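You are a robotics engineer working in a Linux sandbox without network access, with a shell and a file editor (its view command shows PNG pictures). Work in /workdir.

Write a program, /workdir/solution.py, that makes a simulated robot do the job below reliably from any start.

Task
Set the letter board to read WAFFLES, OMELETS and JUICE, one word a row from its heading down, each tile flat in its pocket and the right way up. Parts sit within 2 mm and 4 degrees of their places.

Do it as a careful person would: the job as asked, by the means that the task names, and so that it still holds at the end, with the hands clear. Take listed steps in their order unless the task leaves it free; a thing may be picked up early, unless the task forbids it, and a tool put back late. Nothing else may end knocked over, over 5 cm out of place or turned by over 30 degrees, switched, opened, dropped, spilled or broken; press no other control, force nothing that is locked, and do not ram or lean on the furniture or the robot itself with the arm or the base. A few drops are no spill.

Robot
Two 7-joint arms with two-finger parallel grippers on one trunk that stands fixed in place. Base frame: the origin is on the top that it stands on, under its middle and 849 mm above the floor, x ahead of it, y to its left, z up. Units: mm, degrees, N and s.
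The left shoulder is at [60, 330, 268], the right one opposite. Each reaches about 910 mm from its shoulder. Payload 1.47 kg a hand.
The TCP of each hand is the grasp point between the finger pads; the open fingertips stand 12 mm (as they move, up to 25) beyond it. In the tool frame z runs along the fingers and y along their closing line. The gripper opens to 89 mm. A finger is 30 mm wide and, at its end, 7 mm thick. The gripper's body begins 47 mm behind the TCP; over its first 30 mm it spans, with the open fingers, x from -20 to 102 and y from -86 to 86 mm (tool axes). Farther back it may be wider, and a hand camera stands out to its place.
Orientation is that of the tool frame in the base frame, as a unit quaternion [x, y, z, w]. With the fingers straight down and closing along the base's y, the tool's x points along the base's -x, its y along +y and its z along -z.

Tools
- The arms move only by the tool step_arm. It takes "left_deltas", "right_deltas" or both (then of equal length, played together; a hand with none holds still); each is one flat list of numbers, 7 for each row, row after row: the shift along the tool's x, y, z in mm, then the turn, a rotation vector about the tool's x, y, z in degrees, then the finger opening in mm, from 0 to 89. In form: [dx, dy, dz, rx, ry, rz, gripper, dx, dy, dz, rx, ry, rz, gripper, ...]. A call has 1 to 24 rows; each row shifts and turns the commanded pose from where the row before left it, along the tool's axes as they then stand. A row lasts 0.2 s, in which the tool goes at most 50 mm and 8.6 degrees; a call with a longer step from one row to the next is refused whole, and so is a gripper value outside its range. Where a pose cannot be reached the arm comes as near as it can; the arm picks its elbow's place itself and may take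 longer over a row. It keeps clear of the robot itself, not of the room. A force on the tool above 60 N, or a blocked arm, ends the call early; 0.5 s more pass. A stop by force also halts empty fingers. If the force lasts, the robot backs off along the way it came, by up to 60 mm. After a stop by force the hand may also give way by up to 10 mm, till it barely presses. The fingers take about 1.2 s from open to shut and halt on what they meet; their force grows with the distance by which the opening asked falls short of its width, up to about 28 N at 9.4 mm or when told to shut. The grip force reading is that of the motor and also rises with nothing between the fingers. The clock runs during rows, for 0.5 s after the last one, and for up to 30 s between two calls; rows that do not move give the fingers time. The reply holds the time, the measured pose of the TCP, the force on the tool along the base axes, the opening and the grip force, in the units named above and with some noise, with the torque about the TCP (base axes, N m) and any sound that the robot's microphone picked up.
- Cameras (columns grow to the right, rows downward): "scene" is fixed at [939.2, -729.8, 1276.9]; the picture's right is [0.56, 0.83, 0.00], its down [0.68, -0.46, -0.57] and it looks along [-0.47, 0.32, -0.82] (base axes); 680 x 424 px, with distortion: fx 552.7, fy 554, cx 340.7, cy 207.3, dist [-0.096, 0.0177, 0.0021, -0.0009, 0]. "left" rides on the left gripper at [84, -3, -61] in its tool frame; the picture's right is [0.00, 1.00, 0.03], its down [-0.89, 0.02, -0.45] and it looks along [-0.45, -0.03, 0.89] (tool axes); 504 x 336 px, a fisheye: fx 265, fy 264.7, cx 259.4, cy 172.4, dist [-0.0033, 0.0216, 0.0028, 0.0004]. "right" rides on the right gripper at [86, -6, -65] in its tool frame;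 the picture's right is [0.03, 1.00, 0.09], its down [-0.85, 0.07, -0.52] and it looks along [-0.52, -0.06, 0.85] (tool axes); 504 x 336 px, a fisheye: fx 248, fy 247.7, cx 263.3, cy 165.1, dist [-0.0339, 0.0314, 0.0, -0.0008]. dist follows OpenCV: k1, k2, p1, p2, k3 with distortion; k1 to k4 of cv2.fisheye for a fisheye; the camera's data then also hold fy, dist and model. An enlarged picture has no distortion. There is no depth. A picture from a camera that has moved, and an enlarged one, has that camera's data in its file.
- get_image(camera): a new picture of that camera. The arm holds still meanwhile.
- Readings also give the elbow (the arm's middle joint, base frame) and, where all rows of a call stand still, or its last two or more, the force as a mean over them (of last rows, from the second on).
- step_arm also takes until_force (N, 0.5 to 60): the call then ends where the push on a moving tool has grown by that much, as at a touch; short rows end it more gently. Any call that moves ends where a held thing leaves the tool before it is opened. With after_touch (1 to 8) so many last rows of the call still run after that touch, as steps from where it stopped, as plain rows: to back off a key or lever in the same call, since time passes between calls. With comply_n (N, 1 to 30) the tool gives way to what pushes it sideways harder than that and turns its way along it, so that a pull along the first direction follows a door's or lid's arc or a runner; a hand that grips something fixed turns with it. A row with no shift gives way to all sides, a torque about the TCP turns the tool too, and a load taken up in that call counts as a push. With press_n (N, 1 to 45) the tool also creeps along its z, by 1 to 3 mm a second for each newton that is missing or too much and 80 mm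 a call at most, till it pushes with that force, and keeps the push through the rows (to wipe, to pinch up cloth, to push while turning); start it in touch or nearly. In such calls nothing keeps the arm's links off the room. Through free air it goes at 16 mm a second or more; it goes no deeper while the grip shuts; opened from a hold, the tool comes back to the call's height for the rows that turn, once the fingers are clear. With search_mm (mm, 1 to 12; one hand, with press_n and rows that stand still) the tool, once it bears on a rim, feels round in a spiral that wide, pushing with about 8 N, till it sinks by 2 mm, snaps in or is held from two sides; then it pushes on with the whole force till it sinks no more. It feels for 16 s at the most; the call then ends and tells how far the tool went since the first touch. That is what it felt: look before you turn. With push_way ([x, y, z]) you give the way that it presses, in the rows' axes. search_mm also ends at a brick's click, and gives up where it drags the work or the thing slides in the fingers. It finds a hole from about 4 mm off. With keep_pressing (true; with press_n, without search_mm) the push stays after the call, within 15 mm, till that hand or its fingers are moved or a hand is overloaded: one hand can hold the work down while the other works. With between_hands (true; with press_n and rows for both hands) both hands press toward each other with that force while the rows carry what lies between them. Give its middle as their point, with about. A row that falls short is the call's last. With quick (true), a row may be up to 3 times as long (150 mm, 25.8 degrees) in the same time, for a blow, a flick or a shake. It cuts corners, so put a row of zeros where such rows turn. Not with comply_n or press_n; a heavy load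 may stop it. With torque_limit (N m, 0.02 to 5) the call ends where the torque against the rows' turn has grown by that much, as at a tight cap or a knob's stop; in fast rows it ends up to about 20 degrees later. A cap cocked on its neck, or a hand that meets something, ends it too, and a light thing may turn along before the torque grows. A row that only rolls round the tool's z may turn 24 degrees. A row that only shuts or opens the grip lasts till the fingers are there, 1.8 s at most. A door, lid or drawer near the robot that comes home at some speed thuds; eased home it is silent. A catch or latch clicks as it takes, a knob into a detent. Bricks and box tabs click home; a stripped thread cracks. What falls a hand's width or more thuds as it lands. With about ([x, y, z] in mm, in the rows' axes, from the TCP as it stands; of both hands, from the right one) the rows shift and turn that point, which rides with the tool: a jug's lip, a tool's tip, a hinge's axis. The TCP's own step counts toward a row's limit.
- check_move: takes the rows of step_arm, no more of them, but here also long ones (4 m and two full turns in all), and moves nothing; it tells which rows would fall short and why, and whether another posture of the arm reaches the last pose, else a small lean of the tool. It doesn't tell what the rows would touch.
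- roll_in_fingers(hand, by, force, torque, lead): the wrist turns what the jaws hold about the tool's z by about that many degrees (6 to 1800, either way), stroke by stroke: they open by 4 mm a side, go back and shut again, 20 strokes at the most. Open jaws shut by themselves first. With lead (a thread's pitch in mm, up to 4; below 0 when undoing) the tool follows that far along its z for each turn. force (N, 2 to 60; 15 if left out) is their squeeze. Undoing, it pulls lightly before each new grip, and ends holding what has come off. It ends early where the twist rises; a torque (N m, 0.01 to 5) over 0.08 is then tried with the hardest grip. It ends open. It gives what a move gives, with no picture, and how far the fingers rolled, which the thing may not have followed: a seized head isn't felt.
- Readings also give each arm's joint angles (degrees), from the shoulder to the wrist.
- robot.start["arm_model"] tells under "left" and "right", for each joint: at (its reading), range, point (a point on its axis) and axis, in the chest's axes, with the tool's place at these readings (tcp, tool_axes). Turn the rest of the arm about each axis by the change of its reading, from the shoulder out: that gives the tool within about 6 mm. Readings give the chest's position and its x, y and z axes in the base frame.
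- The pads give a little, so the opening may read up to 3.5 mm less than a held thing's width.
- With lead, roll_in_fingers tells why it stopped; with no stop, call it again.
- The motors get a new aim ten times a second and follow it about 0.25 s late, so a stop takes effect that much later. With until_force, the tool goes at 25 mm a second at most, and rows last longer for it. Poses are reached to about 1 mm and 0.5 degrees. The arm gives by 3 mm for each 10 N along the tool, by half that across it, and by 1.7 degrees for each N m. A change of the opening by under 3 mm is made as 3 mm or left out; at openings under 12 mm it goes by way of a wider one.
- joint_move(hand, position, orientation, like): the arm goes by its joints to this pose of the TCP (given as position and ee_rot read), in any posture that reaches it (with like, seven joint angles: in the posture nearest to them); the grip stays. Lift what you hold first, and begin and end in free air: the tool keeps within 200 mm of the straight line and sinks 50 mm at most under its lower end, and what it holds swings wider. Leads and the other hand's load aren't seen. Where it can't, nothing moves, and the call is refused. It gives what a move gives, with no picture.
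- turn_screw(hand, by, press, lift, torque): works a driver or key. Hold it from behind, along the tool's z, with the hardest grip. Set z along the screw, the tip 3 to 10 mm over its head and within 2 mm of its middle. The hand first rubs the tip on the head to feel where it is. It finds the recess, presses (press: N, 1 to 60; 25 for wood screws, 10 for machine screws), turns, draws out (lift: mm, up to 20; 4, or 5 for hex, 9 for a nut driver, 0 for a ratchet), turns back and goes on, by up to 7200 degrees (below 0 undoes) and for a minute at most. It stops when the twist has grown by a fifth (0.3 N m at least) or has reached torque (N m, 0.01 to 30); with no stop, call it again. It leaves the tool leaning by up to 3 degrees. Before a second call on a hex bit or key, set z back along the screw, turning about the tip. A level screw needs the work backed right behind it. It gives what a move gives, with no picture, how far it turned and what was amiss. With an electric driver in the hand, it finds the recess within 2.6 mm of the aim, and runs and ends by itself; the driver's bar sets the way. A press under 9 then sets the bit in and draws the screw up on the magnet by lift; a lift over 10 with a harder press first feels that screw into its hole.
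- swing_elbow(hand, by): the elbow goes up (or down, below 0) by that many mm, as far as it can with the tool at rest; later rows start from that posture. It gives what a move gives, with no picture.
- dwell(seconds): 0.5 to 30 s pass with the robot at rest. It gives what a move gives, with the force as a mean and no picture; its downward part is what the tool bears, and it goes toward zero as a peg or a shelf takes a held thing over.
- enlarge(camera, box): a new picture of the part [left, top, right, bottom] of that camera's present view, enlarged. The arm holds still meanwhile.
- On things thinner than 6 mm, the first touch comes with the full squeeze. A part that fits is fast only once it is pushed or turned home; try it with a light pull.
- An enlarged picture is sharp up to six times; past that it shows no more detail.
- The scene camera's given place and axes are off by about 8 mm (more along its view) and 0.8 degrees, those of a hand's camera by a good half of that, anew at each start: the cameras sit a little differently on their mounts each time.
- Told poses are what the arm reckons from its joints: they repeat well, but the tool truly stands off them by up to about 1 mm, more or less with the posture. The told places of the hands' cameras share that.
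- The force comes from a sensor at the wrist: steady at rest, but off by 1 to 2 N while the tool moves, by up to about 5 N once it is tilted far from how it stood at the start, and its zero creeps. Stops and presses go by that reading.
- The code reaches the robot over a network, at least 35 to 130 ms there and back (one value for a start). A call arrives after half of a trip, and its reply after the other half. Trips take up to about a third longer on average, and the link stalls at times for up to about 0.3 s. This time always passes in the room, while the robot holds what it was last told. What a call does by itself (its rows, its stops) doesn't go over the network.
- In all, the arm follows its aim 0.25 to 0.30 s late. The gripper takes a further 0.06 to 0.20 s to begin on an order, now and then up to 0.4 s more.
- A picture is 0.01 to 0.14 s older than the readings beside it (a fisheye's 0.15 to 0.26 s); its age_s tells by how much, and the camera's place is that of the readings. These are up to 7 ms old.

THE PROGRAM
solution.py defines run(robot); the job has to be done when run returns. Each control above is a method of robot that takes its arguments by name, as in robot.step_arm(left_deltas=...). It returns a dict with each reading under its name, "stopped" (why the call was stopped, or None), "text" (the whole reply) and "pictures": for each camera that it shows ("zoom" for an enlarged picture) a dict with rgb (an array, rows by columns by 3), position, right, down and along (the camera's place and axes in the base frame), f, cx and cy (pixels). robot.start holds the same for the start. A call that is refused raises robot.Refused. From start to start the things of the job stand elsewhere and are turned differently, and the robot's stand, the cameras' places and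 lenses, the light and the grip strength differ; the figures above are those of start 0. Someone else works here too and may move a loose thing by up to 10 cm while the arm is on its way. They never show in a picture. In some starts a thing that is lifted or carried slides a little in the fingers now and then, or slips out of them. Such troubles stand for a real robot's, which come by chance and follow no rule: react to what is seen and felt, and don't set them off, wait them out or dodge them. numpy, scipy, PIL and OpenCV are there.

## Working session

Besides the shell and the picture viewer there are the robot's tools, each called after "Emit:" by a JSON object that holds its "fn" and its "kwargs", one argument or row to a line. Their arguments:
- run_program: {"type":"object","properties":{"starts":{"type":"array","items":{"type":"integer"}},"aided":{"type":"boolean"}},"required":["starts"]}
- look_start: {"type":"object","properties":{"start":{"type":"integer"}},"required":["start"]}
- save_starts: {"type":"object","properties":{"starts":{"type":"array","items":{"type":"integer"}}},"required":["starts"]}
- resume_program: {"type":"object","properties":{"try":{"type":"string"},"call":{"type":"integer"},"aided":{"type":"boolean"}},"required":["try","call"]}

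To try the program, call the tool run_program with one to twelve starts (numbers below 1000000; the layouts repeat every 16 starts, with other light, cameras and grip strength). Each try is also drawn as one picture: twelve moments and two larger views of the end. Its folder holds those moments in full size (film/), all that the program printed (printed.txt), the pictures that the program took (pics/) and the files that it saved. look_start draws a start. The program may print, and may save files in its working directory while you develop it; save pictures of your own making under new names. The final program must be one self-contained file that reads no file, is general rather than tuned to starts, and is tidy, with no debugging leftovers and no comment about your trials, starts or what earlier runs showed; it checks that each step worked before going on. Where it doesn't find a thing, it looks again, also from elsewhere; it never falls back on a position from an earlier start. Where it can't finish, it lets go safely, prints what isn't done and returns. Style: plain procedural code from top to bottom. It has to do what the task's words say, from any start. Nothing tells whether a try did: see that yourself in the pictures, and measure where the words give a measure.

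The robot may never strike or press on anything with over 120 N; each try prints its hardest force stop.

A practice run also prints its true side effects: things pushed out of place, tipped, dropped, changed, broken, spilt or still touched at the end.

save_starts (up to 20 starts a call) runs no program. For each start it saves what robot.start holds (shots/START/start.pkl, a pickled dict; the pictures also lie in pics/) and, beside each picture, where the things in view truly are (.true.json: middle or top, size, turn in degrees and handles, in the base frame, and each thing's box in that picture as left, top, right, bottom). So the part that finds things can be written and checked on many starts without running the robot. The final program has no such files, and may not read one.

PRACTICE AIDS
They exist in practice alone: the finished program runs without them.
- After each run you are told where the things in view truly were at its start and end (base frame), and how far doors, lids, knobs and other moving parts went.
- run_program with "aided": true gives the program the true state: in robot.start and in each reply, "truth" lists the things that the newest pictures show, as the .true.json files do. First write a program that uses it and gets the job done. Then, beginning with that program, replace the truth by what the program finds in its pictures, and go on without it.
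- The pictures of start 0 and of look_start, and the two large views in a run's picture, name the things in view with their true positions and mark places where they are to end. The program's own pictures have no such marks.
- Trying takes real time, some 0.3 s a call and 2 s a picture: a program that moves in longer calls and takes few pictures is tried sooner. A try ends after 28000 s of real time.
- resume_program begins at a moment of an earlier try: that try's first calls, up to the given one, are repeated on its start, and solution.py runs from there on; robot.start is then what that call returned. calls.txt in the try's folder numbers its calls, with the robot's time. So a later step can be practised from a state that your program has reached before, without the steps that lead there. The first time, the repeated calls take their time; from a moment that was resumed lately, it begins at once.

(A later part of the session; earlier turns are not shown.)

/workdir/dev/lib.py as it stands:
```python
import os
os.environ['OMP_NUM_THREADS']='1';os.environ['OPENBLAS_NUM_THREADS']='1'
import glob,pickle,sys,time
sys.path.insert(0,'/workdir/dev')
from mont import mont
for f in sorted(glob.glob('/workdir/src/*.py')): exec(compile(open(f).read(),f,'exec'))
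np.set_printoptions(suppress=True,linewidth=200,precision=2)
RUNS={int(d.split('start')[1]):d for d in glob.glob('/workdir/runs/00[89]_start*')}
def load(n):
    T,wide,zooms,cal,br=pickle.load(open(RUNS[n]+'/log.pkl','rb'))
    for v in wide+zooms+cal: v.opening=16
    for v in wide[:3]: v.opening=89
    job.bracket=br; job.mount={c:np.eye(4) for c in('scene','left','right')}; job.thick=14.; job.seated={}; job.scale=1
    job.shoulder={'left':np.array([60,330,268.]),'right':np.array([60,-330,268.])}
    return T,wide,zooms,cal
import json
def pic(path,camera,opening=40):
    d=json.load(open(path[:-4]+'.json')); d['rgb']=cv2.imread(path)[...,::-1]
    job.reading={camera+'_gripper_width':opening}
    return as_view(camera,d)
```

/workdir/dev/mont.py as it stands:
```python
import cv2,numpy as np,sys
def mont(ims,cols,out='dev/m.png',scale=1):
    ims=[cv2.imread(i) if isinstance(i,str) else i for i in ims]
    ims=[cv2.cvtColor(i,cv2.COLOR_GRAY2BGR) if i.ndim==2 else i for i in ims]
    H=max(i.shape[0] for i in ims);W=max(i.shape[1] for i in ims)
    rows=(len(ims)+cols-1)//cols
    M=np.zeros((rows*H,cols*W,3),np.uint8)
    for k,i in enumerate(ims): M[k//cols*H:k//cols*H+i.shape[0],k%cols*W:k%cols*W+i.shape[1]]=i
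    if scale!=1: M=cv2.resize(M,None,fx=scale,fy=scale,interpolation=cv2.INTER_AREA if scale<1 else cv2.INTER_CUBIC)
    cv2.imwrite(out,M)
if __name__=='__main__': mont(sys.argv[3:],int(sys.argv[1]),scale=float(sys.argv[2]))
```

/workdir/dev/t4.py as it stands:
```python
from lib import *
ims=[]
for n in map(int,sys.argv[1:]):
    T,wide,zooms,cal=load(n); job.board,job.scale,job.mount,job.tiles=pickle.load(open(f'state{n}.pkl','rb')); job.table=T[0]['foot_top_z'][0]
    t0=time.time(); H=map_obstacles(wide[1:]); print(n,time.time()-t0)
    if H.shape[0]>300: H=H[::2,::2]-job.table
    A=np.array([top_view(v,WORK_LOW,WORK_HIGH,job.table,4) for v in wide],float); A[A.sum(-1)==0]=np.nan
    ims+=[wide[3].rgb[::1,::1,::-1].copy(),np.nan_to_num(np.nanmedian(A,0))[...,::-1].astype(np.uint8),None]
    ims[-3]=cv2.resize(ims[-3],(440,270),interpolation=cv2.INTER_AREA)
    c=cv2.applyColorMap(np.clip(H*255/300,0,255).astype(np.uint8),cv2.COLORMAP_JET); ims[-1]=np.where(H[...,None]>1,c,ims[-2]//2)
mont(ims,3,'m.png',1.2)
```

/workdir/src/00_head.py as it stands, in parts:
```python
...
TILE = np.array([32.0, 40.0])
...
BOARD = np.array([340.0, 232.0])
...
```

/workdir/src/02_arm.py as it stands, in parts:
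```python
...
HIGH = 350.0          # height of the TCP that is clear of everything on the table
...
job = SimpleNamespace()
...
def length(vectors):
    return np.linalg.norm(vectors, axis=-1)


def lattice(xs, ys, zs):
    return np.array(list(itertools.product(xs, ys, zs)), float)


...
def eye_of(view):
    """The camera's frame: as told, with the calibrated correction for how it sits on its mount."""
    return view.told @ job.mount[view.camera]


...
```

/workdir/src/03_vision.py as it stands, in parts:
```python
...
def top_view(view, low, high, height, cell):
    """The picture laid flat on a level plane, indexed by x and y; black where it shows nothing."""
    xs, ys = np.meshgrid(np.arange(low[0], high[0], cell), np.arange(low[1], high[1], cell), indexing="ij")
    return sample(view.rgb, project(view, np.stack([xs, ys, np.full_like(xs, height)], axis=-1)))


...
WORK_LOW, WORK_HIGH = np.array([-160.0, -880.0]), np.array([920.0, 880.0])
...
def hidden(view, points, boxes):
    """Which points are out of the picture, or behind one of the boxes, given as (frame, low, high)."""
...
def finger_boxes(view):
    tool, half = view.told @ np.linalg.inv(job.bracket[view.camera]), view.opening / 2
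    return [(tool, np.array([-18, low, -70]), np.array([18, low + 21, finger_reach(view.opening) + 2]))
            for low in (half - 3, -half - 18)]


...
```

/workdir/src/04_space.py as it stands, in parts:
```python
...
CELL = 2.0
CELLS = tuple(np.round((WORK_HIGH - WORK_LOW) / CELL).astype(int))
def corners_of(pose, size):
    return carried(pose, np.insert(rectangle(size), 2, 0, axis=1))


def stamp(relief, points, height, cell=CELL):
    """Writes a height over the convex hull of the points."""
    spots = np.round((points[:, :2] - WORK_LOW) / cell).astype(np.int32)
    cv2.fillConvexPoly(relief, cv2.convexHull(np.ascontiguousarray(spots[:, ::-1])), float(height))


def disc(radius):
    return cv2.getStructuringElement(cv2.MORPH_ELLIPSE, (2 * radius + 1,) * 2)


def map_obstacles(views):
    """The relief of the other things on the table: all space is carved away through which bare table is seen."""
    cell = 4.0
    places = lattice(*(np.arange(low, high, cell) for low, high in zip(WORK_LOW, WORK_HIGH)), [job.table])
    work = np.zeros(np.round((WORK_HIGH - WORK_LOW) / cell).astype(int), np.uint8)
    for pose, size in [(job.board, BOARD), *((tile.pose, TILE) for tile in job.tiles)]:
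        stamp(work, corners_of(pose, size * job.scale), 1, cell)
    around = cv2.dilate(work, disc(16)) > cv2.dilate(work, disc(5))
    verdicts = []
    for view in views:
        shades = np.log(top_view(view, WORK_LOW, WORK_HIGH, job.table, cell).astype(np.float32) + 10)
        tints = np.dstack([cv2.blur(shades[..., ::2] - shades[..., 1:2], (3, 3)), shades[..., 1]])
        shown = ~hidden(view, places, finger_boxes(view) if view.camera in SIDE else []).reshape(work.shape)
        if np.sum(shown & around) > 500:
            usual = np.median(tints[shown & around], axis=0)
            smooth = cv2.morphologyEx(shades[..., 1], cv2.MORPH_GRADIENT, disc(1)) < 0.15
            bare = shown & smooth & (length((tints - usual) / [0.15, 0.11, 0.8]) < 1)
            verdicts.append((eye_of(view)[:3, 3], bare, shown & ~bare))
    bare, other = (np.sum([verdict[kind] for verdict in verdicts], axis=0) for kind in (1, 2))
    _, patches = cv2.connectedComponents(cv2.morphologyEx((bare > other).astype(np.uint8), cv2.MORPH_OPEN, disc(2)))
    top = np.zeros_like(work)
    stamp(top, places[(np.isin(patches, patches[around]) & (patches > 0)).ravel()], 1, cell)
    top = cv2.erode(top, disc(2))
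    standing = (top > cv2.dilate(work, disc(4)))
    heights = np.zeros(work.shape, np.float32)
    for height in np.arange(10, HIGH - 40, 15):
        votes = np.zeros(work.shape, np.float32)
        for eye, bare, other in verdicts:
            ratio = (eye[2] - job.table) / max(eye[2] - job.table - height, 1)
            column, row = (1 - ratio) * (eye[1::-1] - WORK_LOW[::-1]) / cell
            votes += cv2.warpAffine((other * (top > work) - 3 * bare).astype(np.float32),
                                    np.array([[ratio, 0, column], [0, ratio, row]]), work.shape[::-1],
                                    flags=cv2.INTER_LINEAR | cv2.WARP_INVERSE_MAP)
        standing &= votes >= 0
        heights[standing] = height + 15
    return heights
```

View /workdir/dev/m.png

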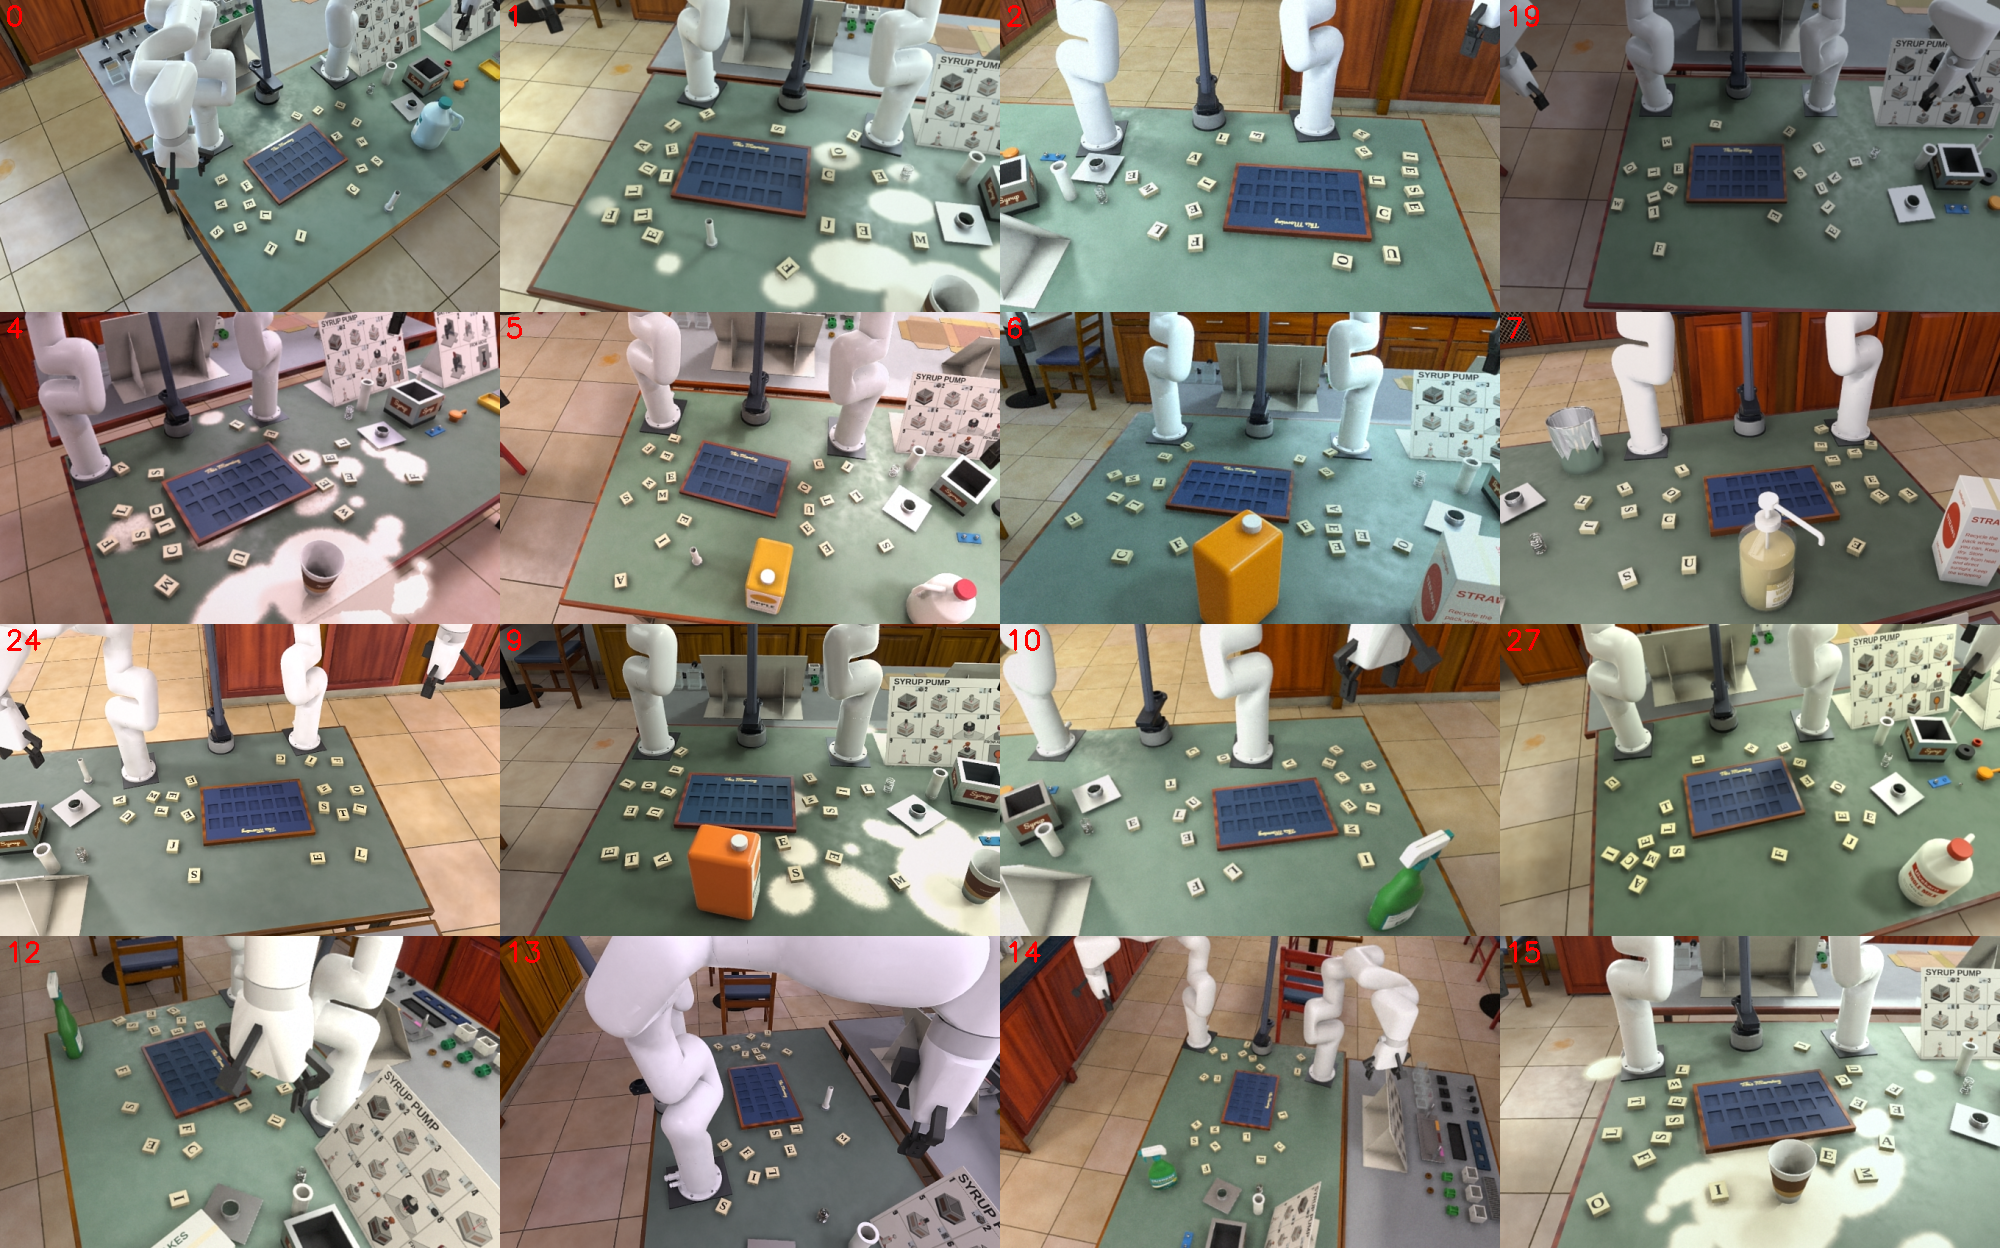

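```bash
cd /workdir; cat > dev/t6.py <<'EOF'
from lib import *
import warnings; warnings.simplefilter('ignore')
ims=[]
n=int(sys.argv[1])
T,wide,zooms,cal=load(n); job.board,job.scale,job.mount,job.tiles=pickle.load(open(f'state{n}.pkl','rb')); job.table=T[0]['foot_top_z'][0]
views=wide[4:]
cell=4.
places = lattice(*(np.arange(low, high, cell) for low, high in zip(WORK_LOW, WORK_HIGH)), [job.table])
work = np.zeros(np.round((WORK_HIGH - WORK_LOW) / cell).astype(int), np.uint8)
for pose, size in [(job.board, BOARD), *((tile.pose, TILE) for tile in job.tiles)]:
    stamp(work, corners_of(pose, size * job.scale), 1, cell)
around = cv2.dilate(work, disc(16)) > cv2.dilate(work, disc(5))
S=[]
for view in views:
    sh=np.log(cv2.GaussianBlur(top_view(view, WORK_LOW, WORK_HIGH, job.table, cell).astype(np.float32),(0,0),.7)+10)
    t=np.dstack([sh[...,::2]-sh[...,1:2],sh[...,1]])
    t[hidden(view,places,finger_boxes(view)).reshape(work.shape)]=np.nan
    S.append(t-np.nanmedian(t[around],0)); print(np.nanmedian(t[around],0),np.nanpercentile(np.abs(S[-1][around]),80,axis=0))
S=np.array(S); C=np.nanmedian(S,0)
f=lambda a:np.nan_to_num(np.clip(128+np.dstack([a[...,1]*500+a[...,2]*150,a[...,2]*150,a[...,0]*500+a[...,2]*150]),0,255)).astype(np.uint8)
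ims=[f(C),f(C)]
for s in S[[0,2,3,4,5,6,7,8,9,10,11]]: ims+=[f(s),f(s-C)]
mont(ims,4,'m.png',1.1)
EOF
cd dev; python t6.py 1
```

```text
[-0.14 -0.03  4.97] [0.09 0.02 0.27]
[-0.14 -0.03  5.03] [0.11 0.02 0.4 ]
[-0.17 -0.03  4.79] [0.1  0.02 0.38]
[-0.16 -0.03  5.  ] [0.08 0.02 0.33]
[-0.18 -0.03  4.91] [0.08 0.02 0.31]
[-0.16 -0.02  5.07] [0.11 0.02 0.41]
[-0.12 -0.07  5.01] [0.09 0.02 0.32]
[-0.13 -0.06  5.08] [0.03 0.03 0.11]
[-0.13 -0.07  5.02] [0.03 0.03 0.24]
[-0.13 -0.07  5.03] [0.1  0.03 0.38]
[-0.13 -0.07  5.01] [0.09 0.03 0.38]
[-0.14 -0.08  4.92] [0.03 0.03 0.27]
```

View /workdir/dev/m.png

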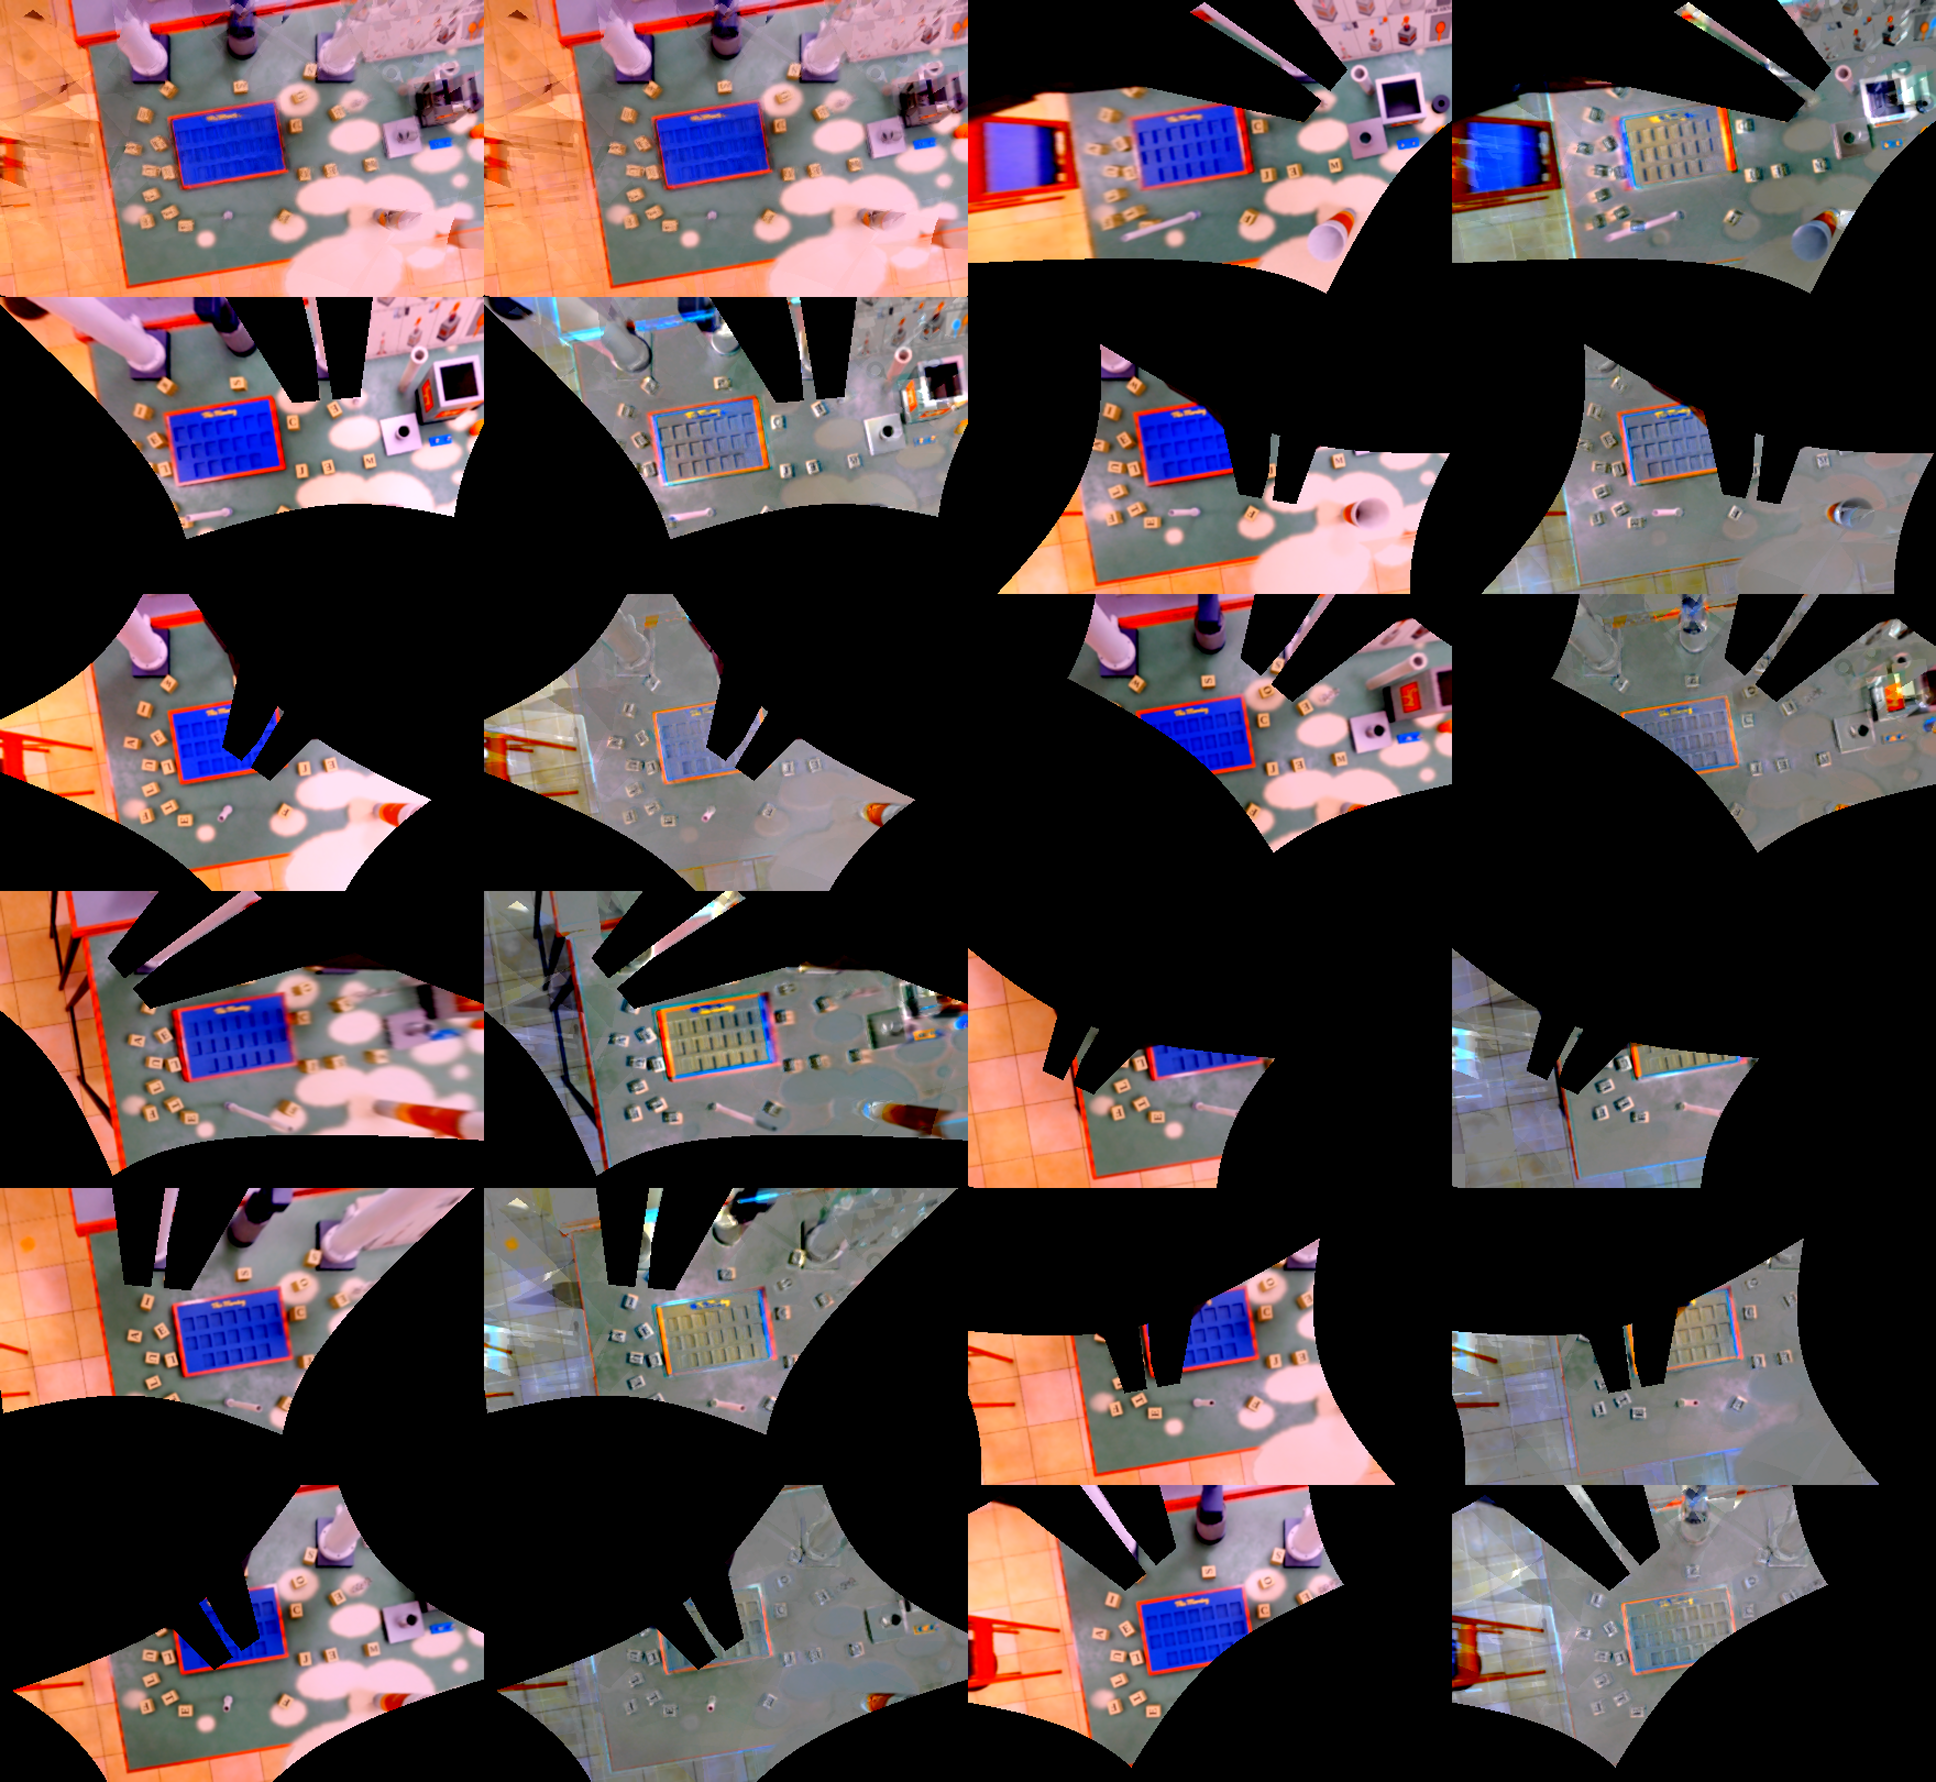

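```bash
cd /workdir; python - <<'EOF'
s=open('src/04_space.py').read()
i=s.index('def map_obstacles')
s=s[:i]+'''def map_obstacles(views):
    """The heights of the other things on the table: all space is carved away through which bare table is seen."""
    cell = 2 * CELL
    places = lattice(*(np.arange(low, high, cell) for low, high in zip(WORK_LOW, WORK_HIGH)), [job.table])
    work = np.zeros(np.array(CELLS) // 2, np.uint8)
    for pose, size in [(job.board, BOARD), *((tile.pose, TILE) for tile in job.tiles)]:
        stamp(work, corners_of(pose, size * job.scale), 1, cell)
    around = cv2.dilate(work, disc(16)) > cv2.dilate(work, disc(5))
    eyes, looks = [], []
    for view in views:
        shades = np.log(cv2.GaussianBlur(top_view(view, WORK_LOW, WORK_HIGH, job.table, cell) + np.float32(10), (0, 0), 0.7))
        tints = np.dstack([shades[..., ::2] - shades[..., 1:2], shades[..., 1]])
        shown = ~hidden(view, places, finger_boxes(view)).reshape(work.shape)
        shown = cv2.morphologyEx(shown.astype(np.uint8), cv2.MORPH_OPEN, disc(12)) > 0
        if np.sum(shown & around) > 500:
            eyes.append(eye_of(view)[:3, 3])
            looks.append(np.ma.array(tints - np.median(tints[shown & around], axis=0), mask=np.dstack([~shown] * 3)))
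    looks = np.ma.stack(looks)
    shown = ~looks.mask[..., 0]
    bare = shown & (length(looks.data / [0.075, 0.06, 0.9]) < 1)
    # Patches of sunlight are bright and lie at the same place in every view.
    steady = shown & (length((looks - np.ma.median(looks, axis=0)).data / [0.07, 0.05, 0.25]) < 1)
    sunlit = steady & ~bare & (looks.data[..., 2] > 0.15) & (steady.sum(axis=0) > 0.7 * shown.sum(axis=0))
    mostly_bare = (2 * bare.sum(axis=0) > shown.sum(axis=0)).astype(np.uint8)
    _, patches = cv2.connectedComponents(cv2.morphologyEx(mostly_bare, cv2.MORPH_OPEN, disc(2)))
    top = np.zeros_like(work)
    stamp(top, places[(np.isin(patches, patches[around]) & (patches > 0)).ravel()], 1, cell)
    top = cv2.erode(top, disc(3))
    verdicts = ((shown & ~bare & ~sunlit) * (top > cv2.dilate(work, disc(2))) - 2.0 * bare - 0.7 * sunlit).astype(np.float32)
    standing, heights = np.zeros(work.shape, bool), np.zeros(work.shape, np.float32)
    for height in np.arange(20, HIGH - 50, 10):
        votes = np.zeros(work.shape, np.float32)
        for eye, verdict in zip(eyes, verdicts):
            ratio = (eye[2] - job.table) / max(eye[2] - job.table - height, 1)
            column, row = (1 - ratio) * (eye[1::-1] - WORK_LOW[::-1]) / cell
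            votes += cv2.warpAffine(verdict, np.array([[ratio, 0, column], [0, ratio, row]]), work.shape[::-1],
                                    flags=cv2.INTER_LINEAR | cv2.WARP_INVERSE_MAP)
        standing = (standing & (votes >= 0) | (votes >= 2) & (height <= 60)) & (top > cv2.dilate(work, disc(4)))
        heights[standing] = height + 10
    return heights
'''
open('src/04_space.py','w').write(s)
EOF
cd dev; sed -i 's/wide\[1:\]/wide[4:]/' t4.py; python t4.py 0 1 2 4 5 15 2>/dev/null
```

```text
0 1.2273273468017578
1 1.0369656085968018
2 1.1278085708618164
4 1.1058728694915771
5 1.123884916305542
15 1.0510516166687012
```

View /workdir/dev/m.png

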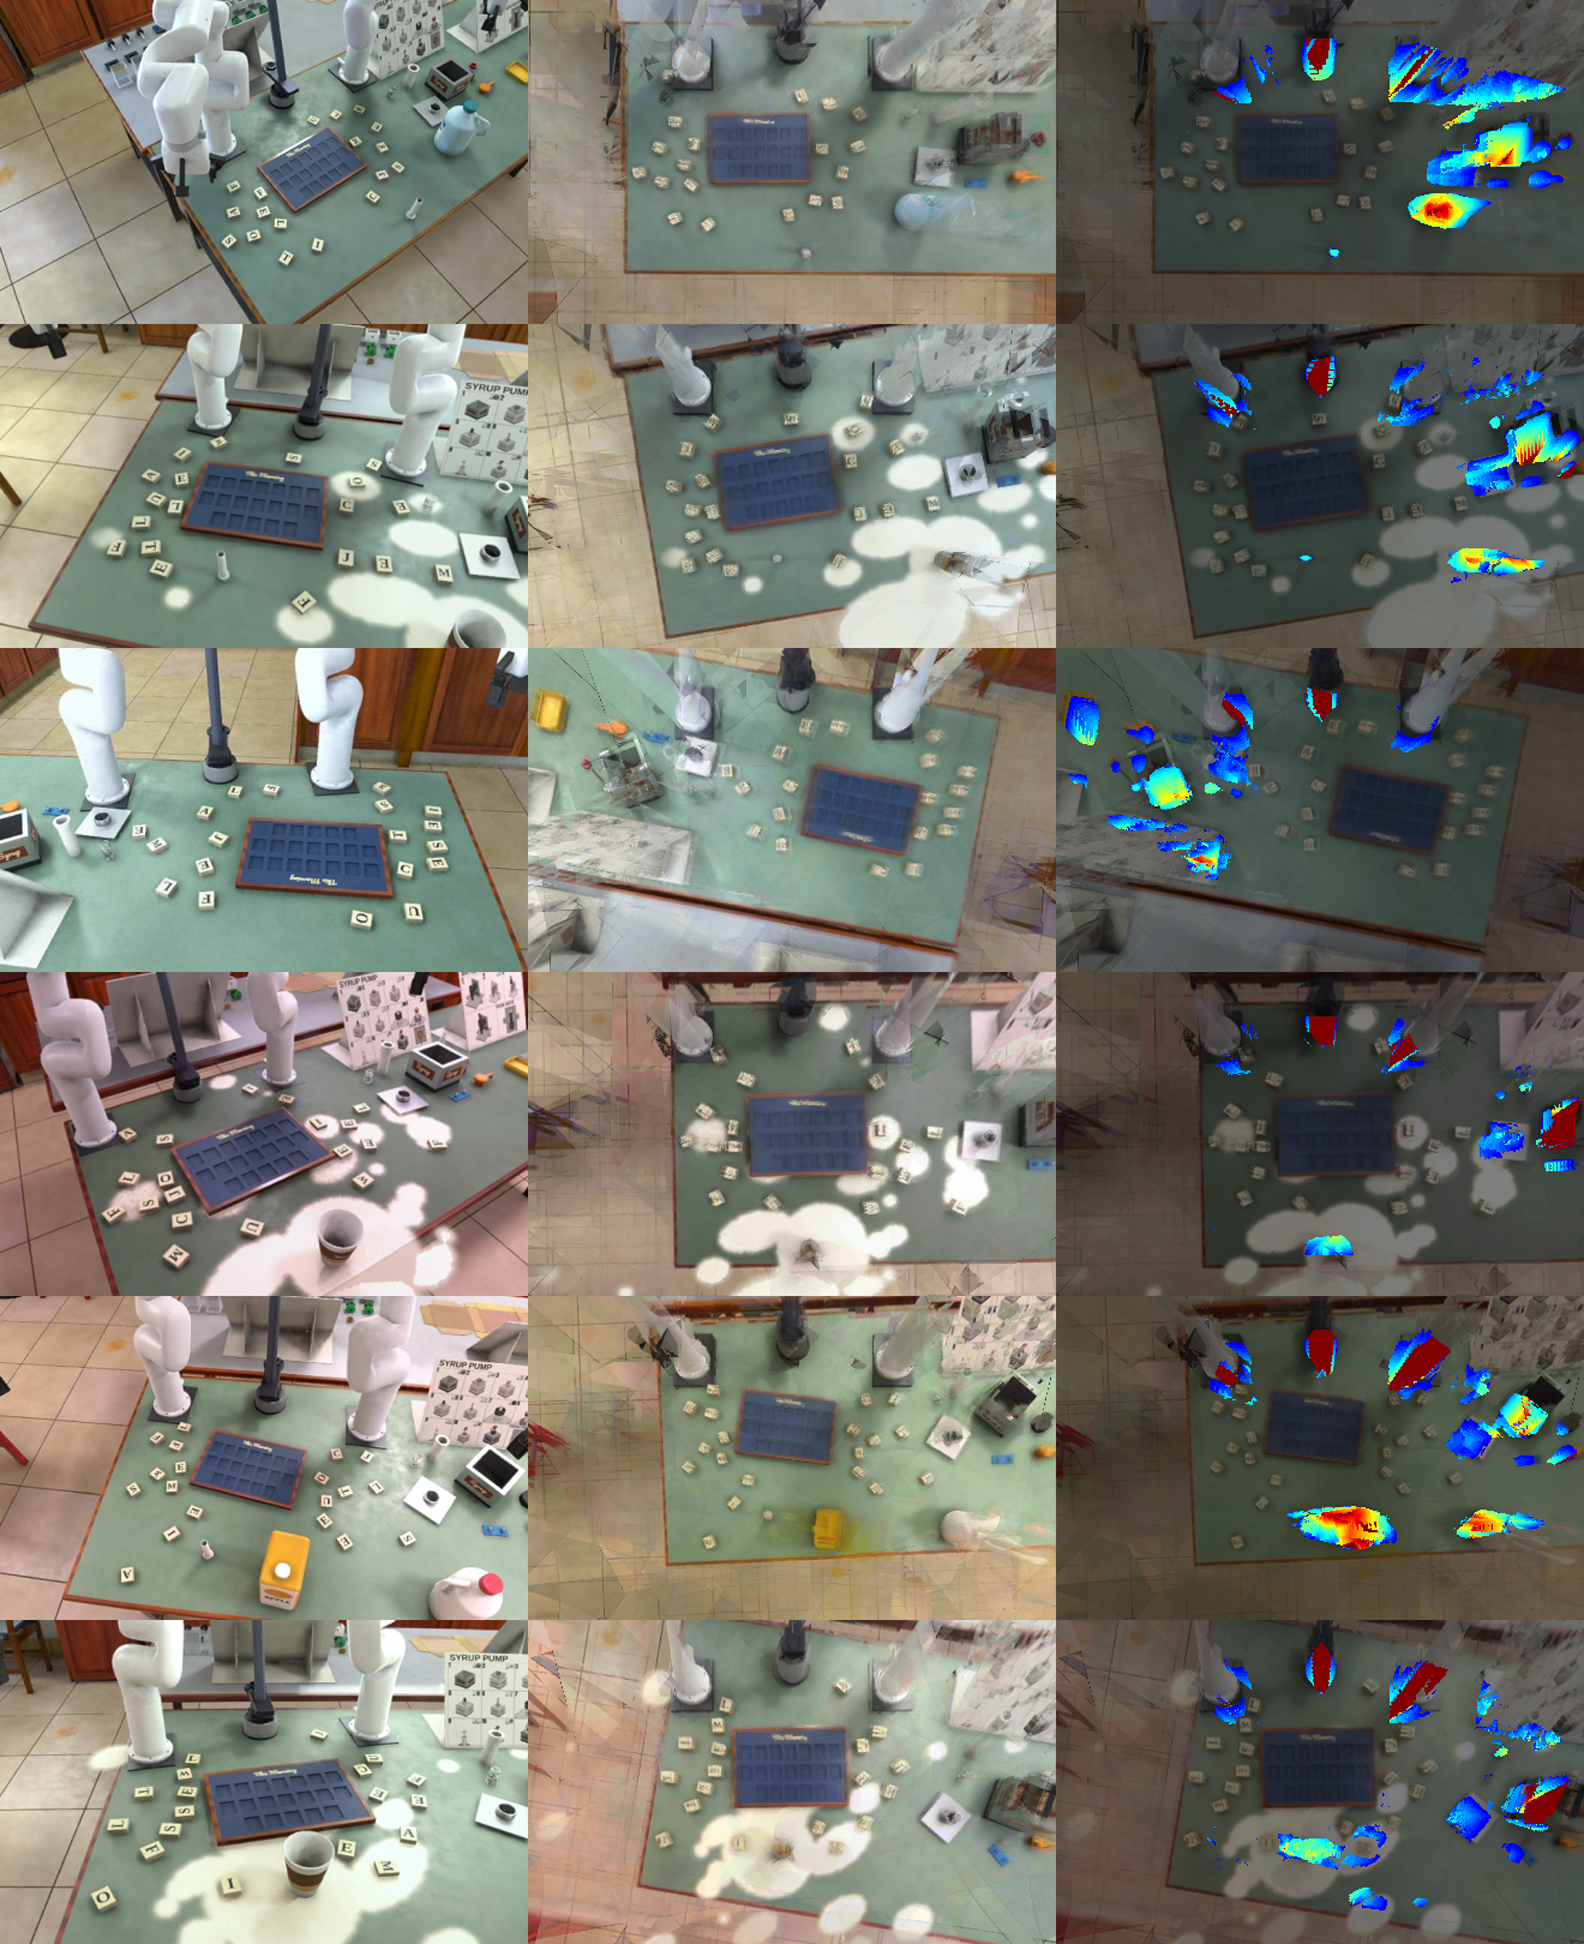

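```bash
cd /workdir; python - <<'EOF'
s=open('src/04_space.py').read()
s=s.replace('''    sunlit = steady & ~bare & (looks.data[..., 2] > 0.15) & (steady.sum(axis=0) > 0.7 * shown.sum(axis=0))
''','''    sunlit = steady & ~bare & (looks.data[..., 2] > -0.3) & (length(looks.data[..., :2]) < 0.3) & (steady.sum(axis=0) > 0.5 * shown.sum(axis=0))
''').replace("- 0.7 * sunlit","- 1.5 * sunlit").replace("- 2.0 * bare","- 2.5 * bare")
open('src/04_space.py','w').write(s)
EOF
cd dev; cat > t4.py <<'EOF'
from lib import *
import warnings; warnings.simplefilter('ignore')
ims=[]
for n in (map(int,sys.argv[1:]) if sys.argv[1:] else sorted(RUNS,key=lambda n:n%16)):
    T,wide,zooms,cal=load(n); job.board,job.scale,job.mount,job.tiles=pickle.load(open(f'state{n}.pkl','rb')); job.table=T[0]['foot_top_z'][0]
    t0=time.time(); H=map_obstacles(wide[4:])
    if H.shape[0]>300: H=H[::2,::2]-job.table
    A=np.array([top_view(v,WORK_LOW,WORK_HIGH,job.table,4) for v in wide],float); A[A.sum(-1)==0]=np.nan
    m=np.nan_to_num(np.nanmedian(A,0))[...,::-1].astype(np.uint8)
    c=cv2.applyColorMap(np.clip(H*255/300,0,255).astype(np.uint8),cv2.COLORMAP_JET); ims.append(np.where(H[...,None]>1,c,(m*.8).astype(np.uint8)))
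mont(ims,4,'m.png',1.13)
EOF
python t4.py
```

```text
(no output)
```

View /workdir/dev/m.png

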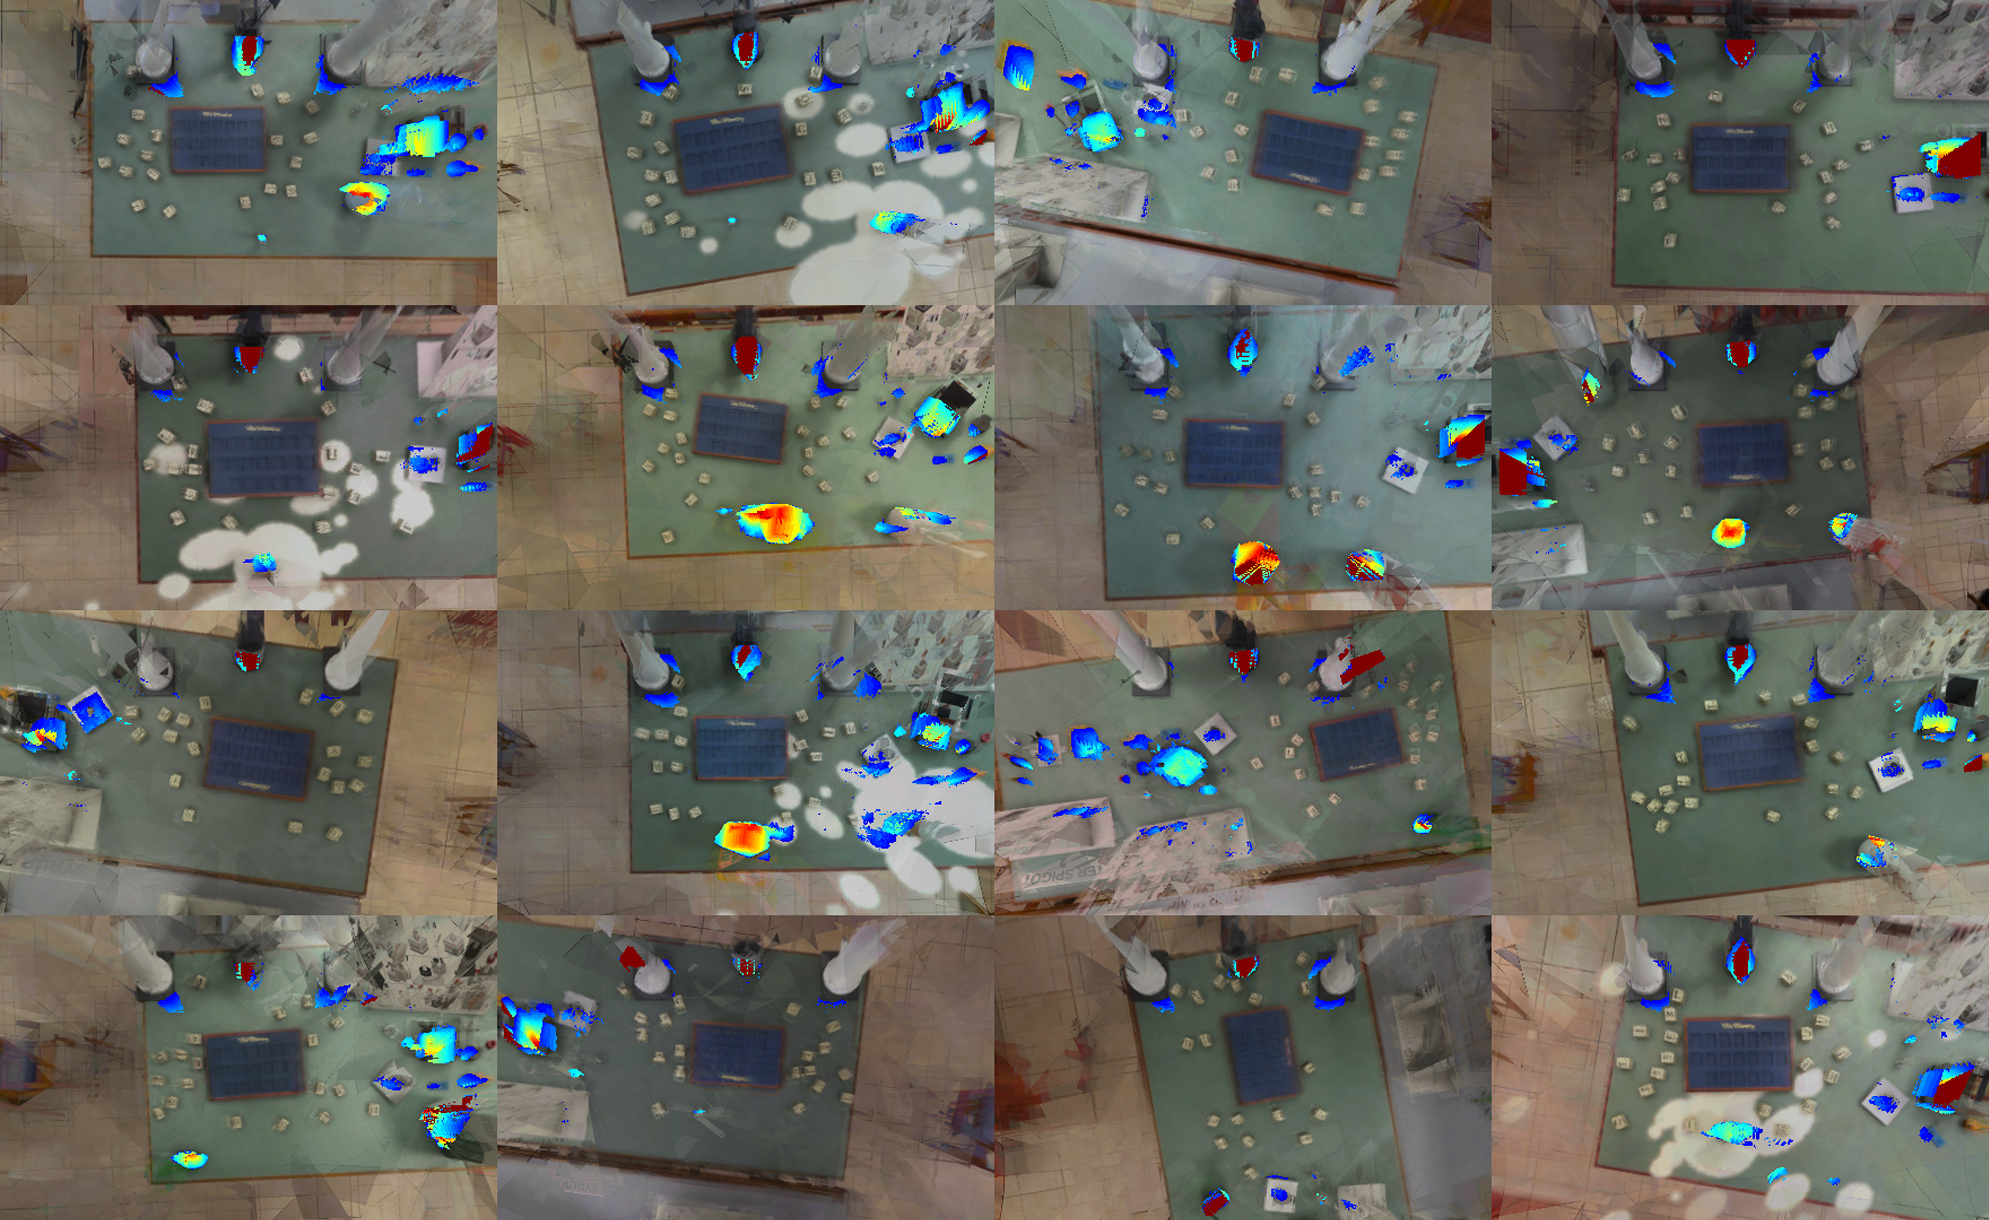

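```bash
cd /workdir; python - <<'EOF'
s=open('src/04_space.py').read()
s=s.replace('''    sunlit = steady & ~bare & (looks.data[..., 2] > -0.3) & (length(looks.data[..., :2]) < 0.3) & (steady.sum(axis=0) > 0.5 * shown.sum(axis=0))
''','''    sunlit = steady & ~bare & glaring & (steady.sum(axis=0) > 0.5 * shown.sum(axis=0))
''').replace("eyes, looks = [], []","eyes, looks, glaring = [], [], []").replace("""            eyes.append(eye_of(view)[:3, 3])
""","""            eyes.append(eye_of(view)[:3, 3])
            glaring.append(cv2.dilate(cv2.erode(shades.max(axis=2), disc(2)), disc(5)) > np.log(225))
""")
open('src/04_space.py','w').write(s)
EOF
cd dev; python t4.py
```

```text
(no output)
```

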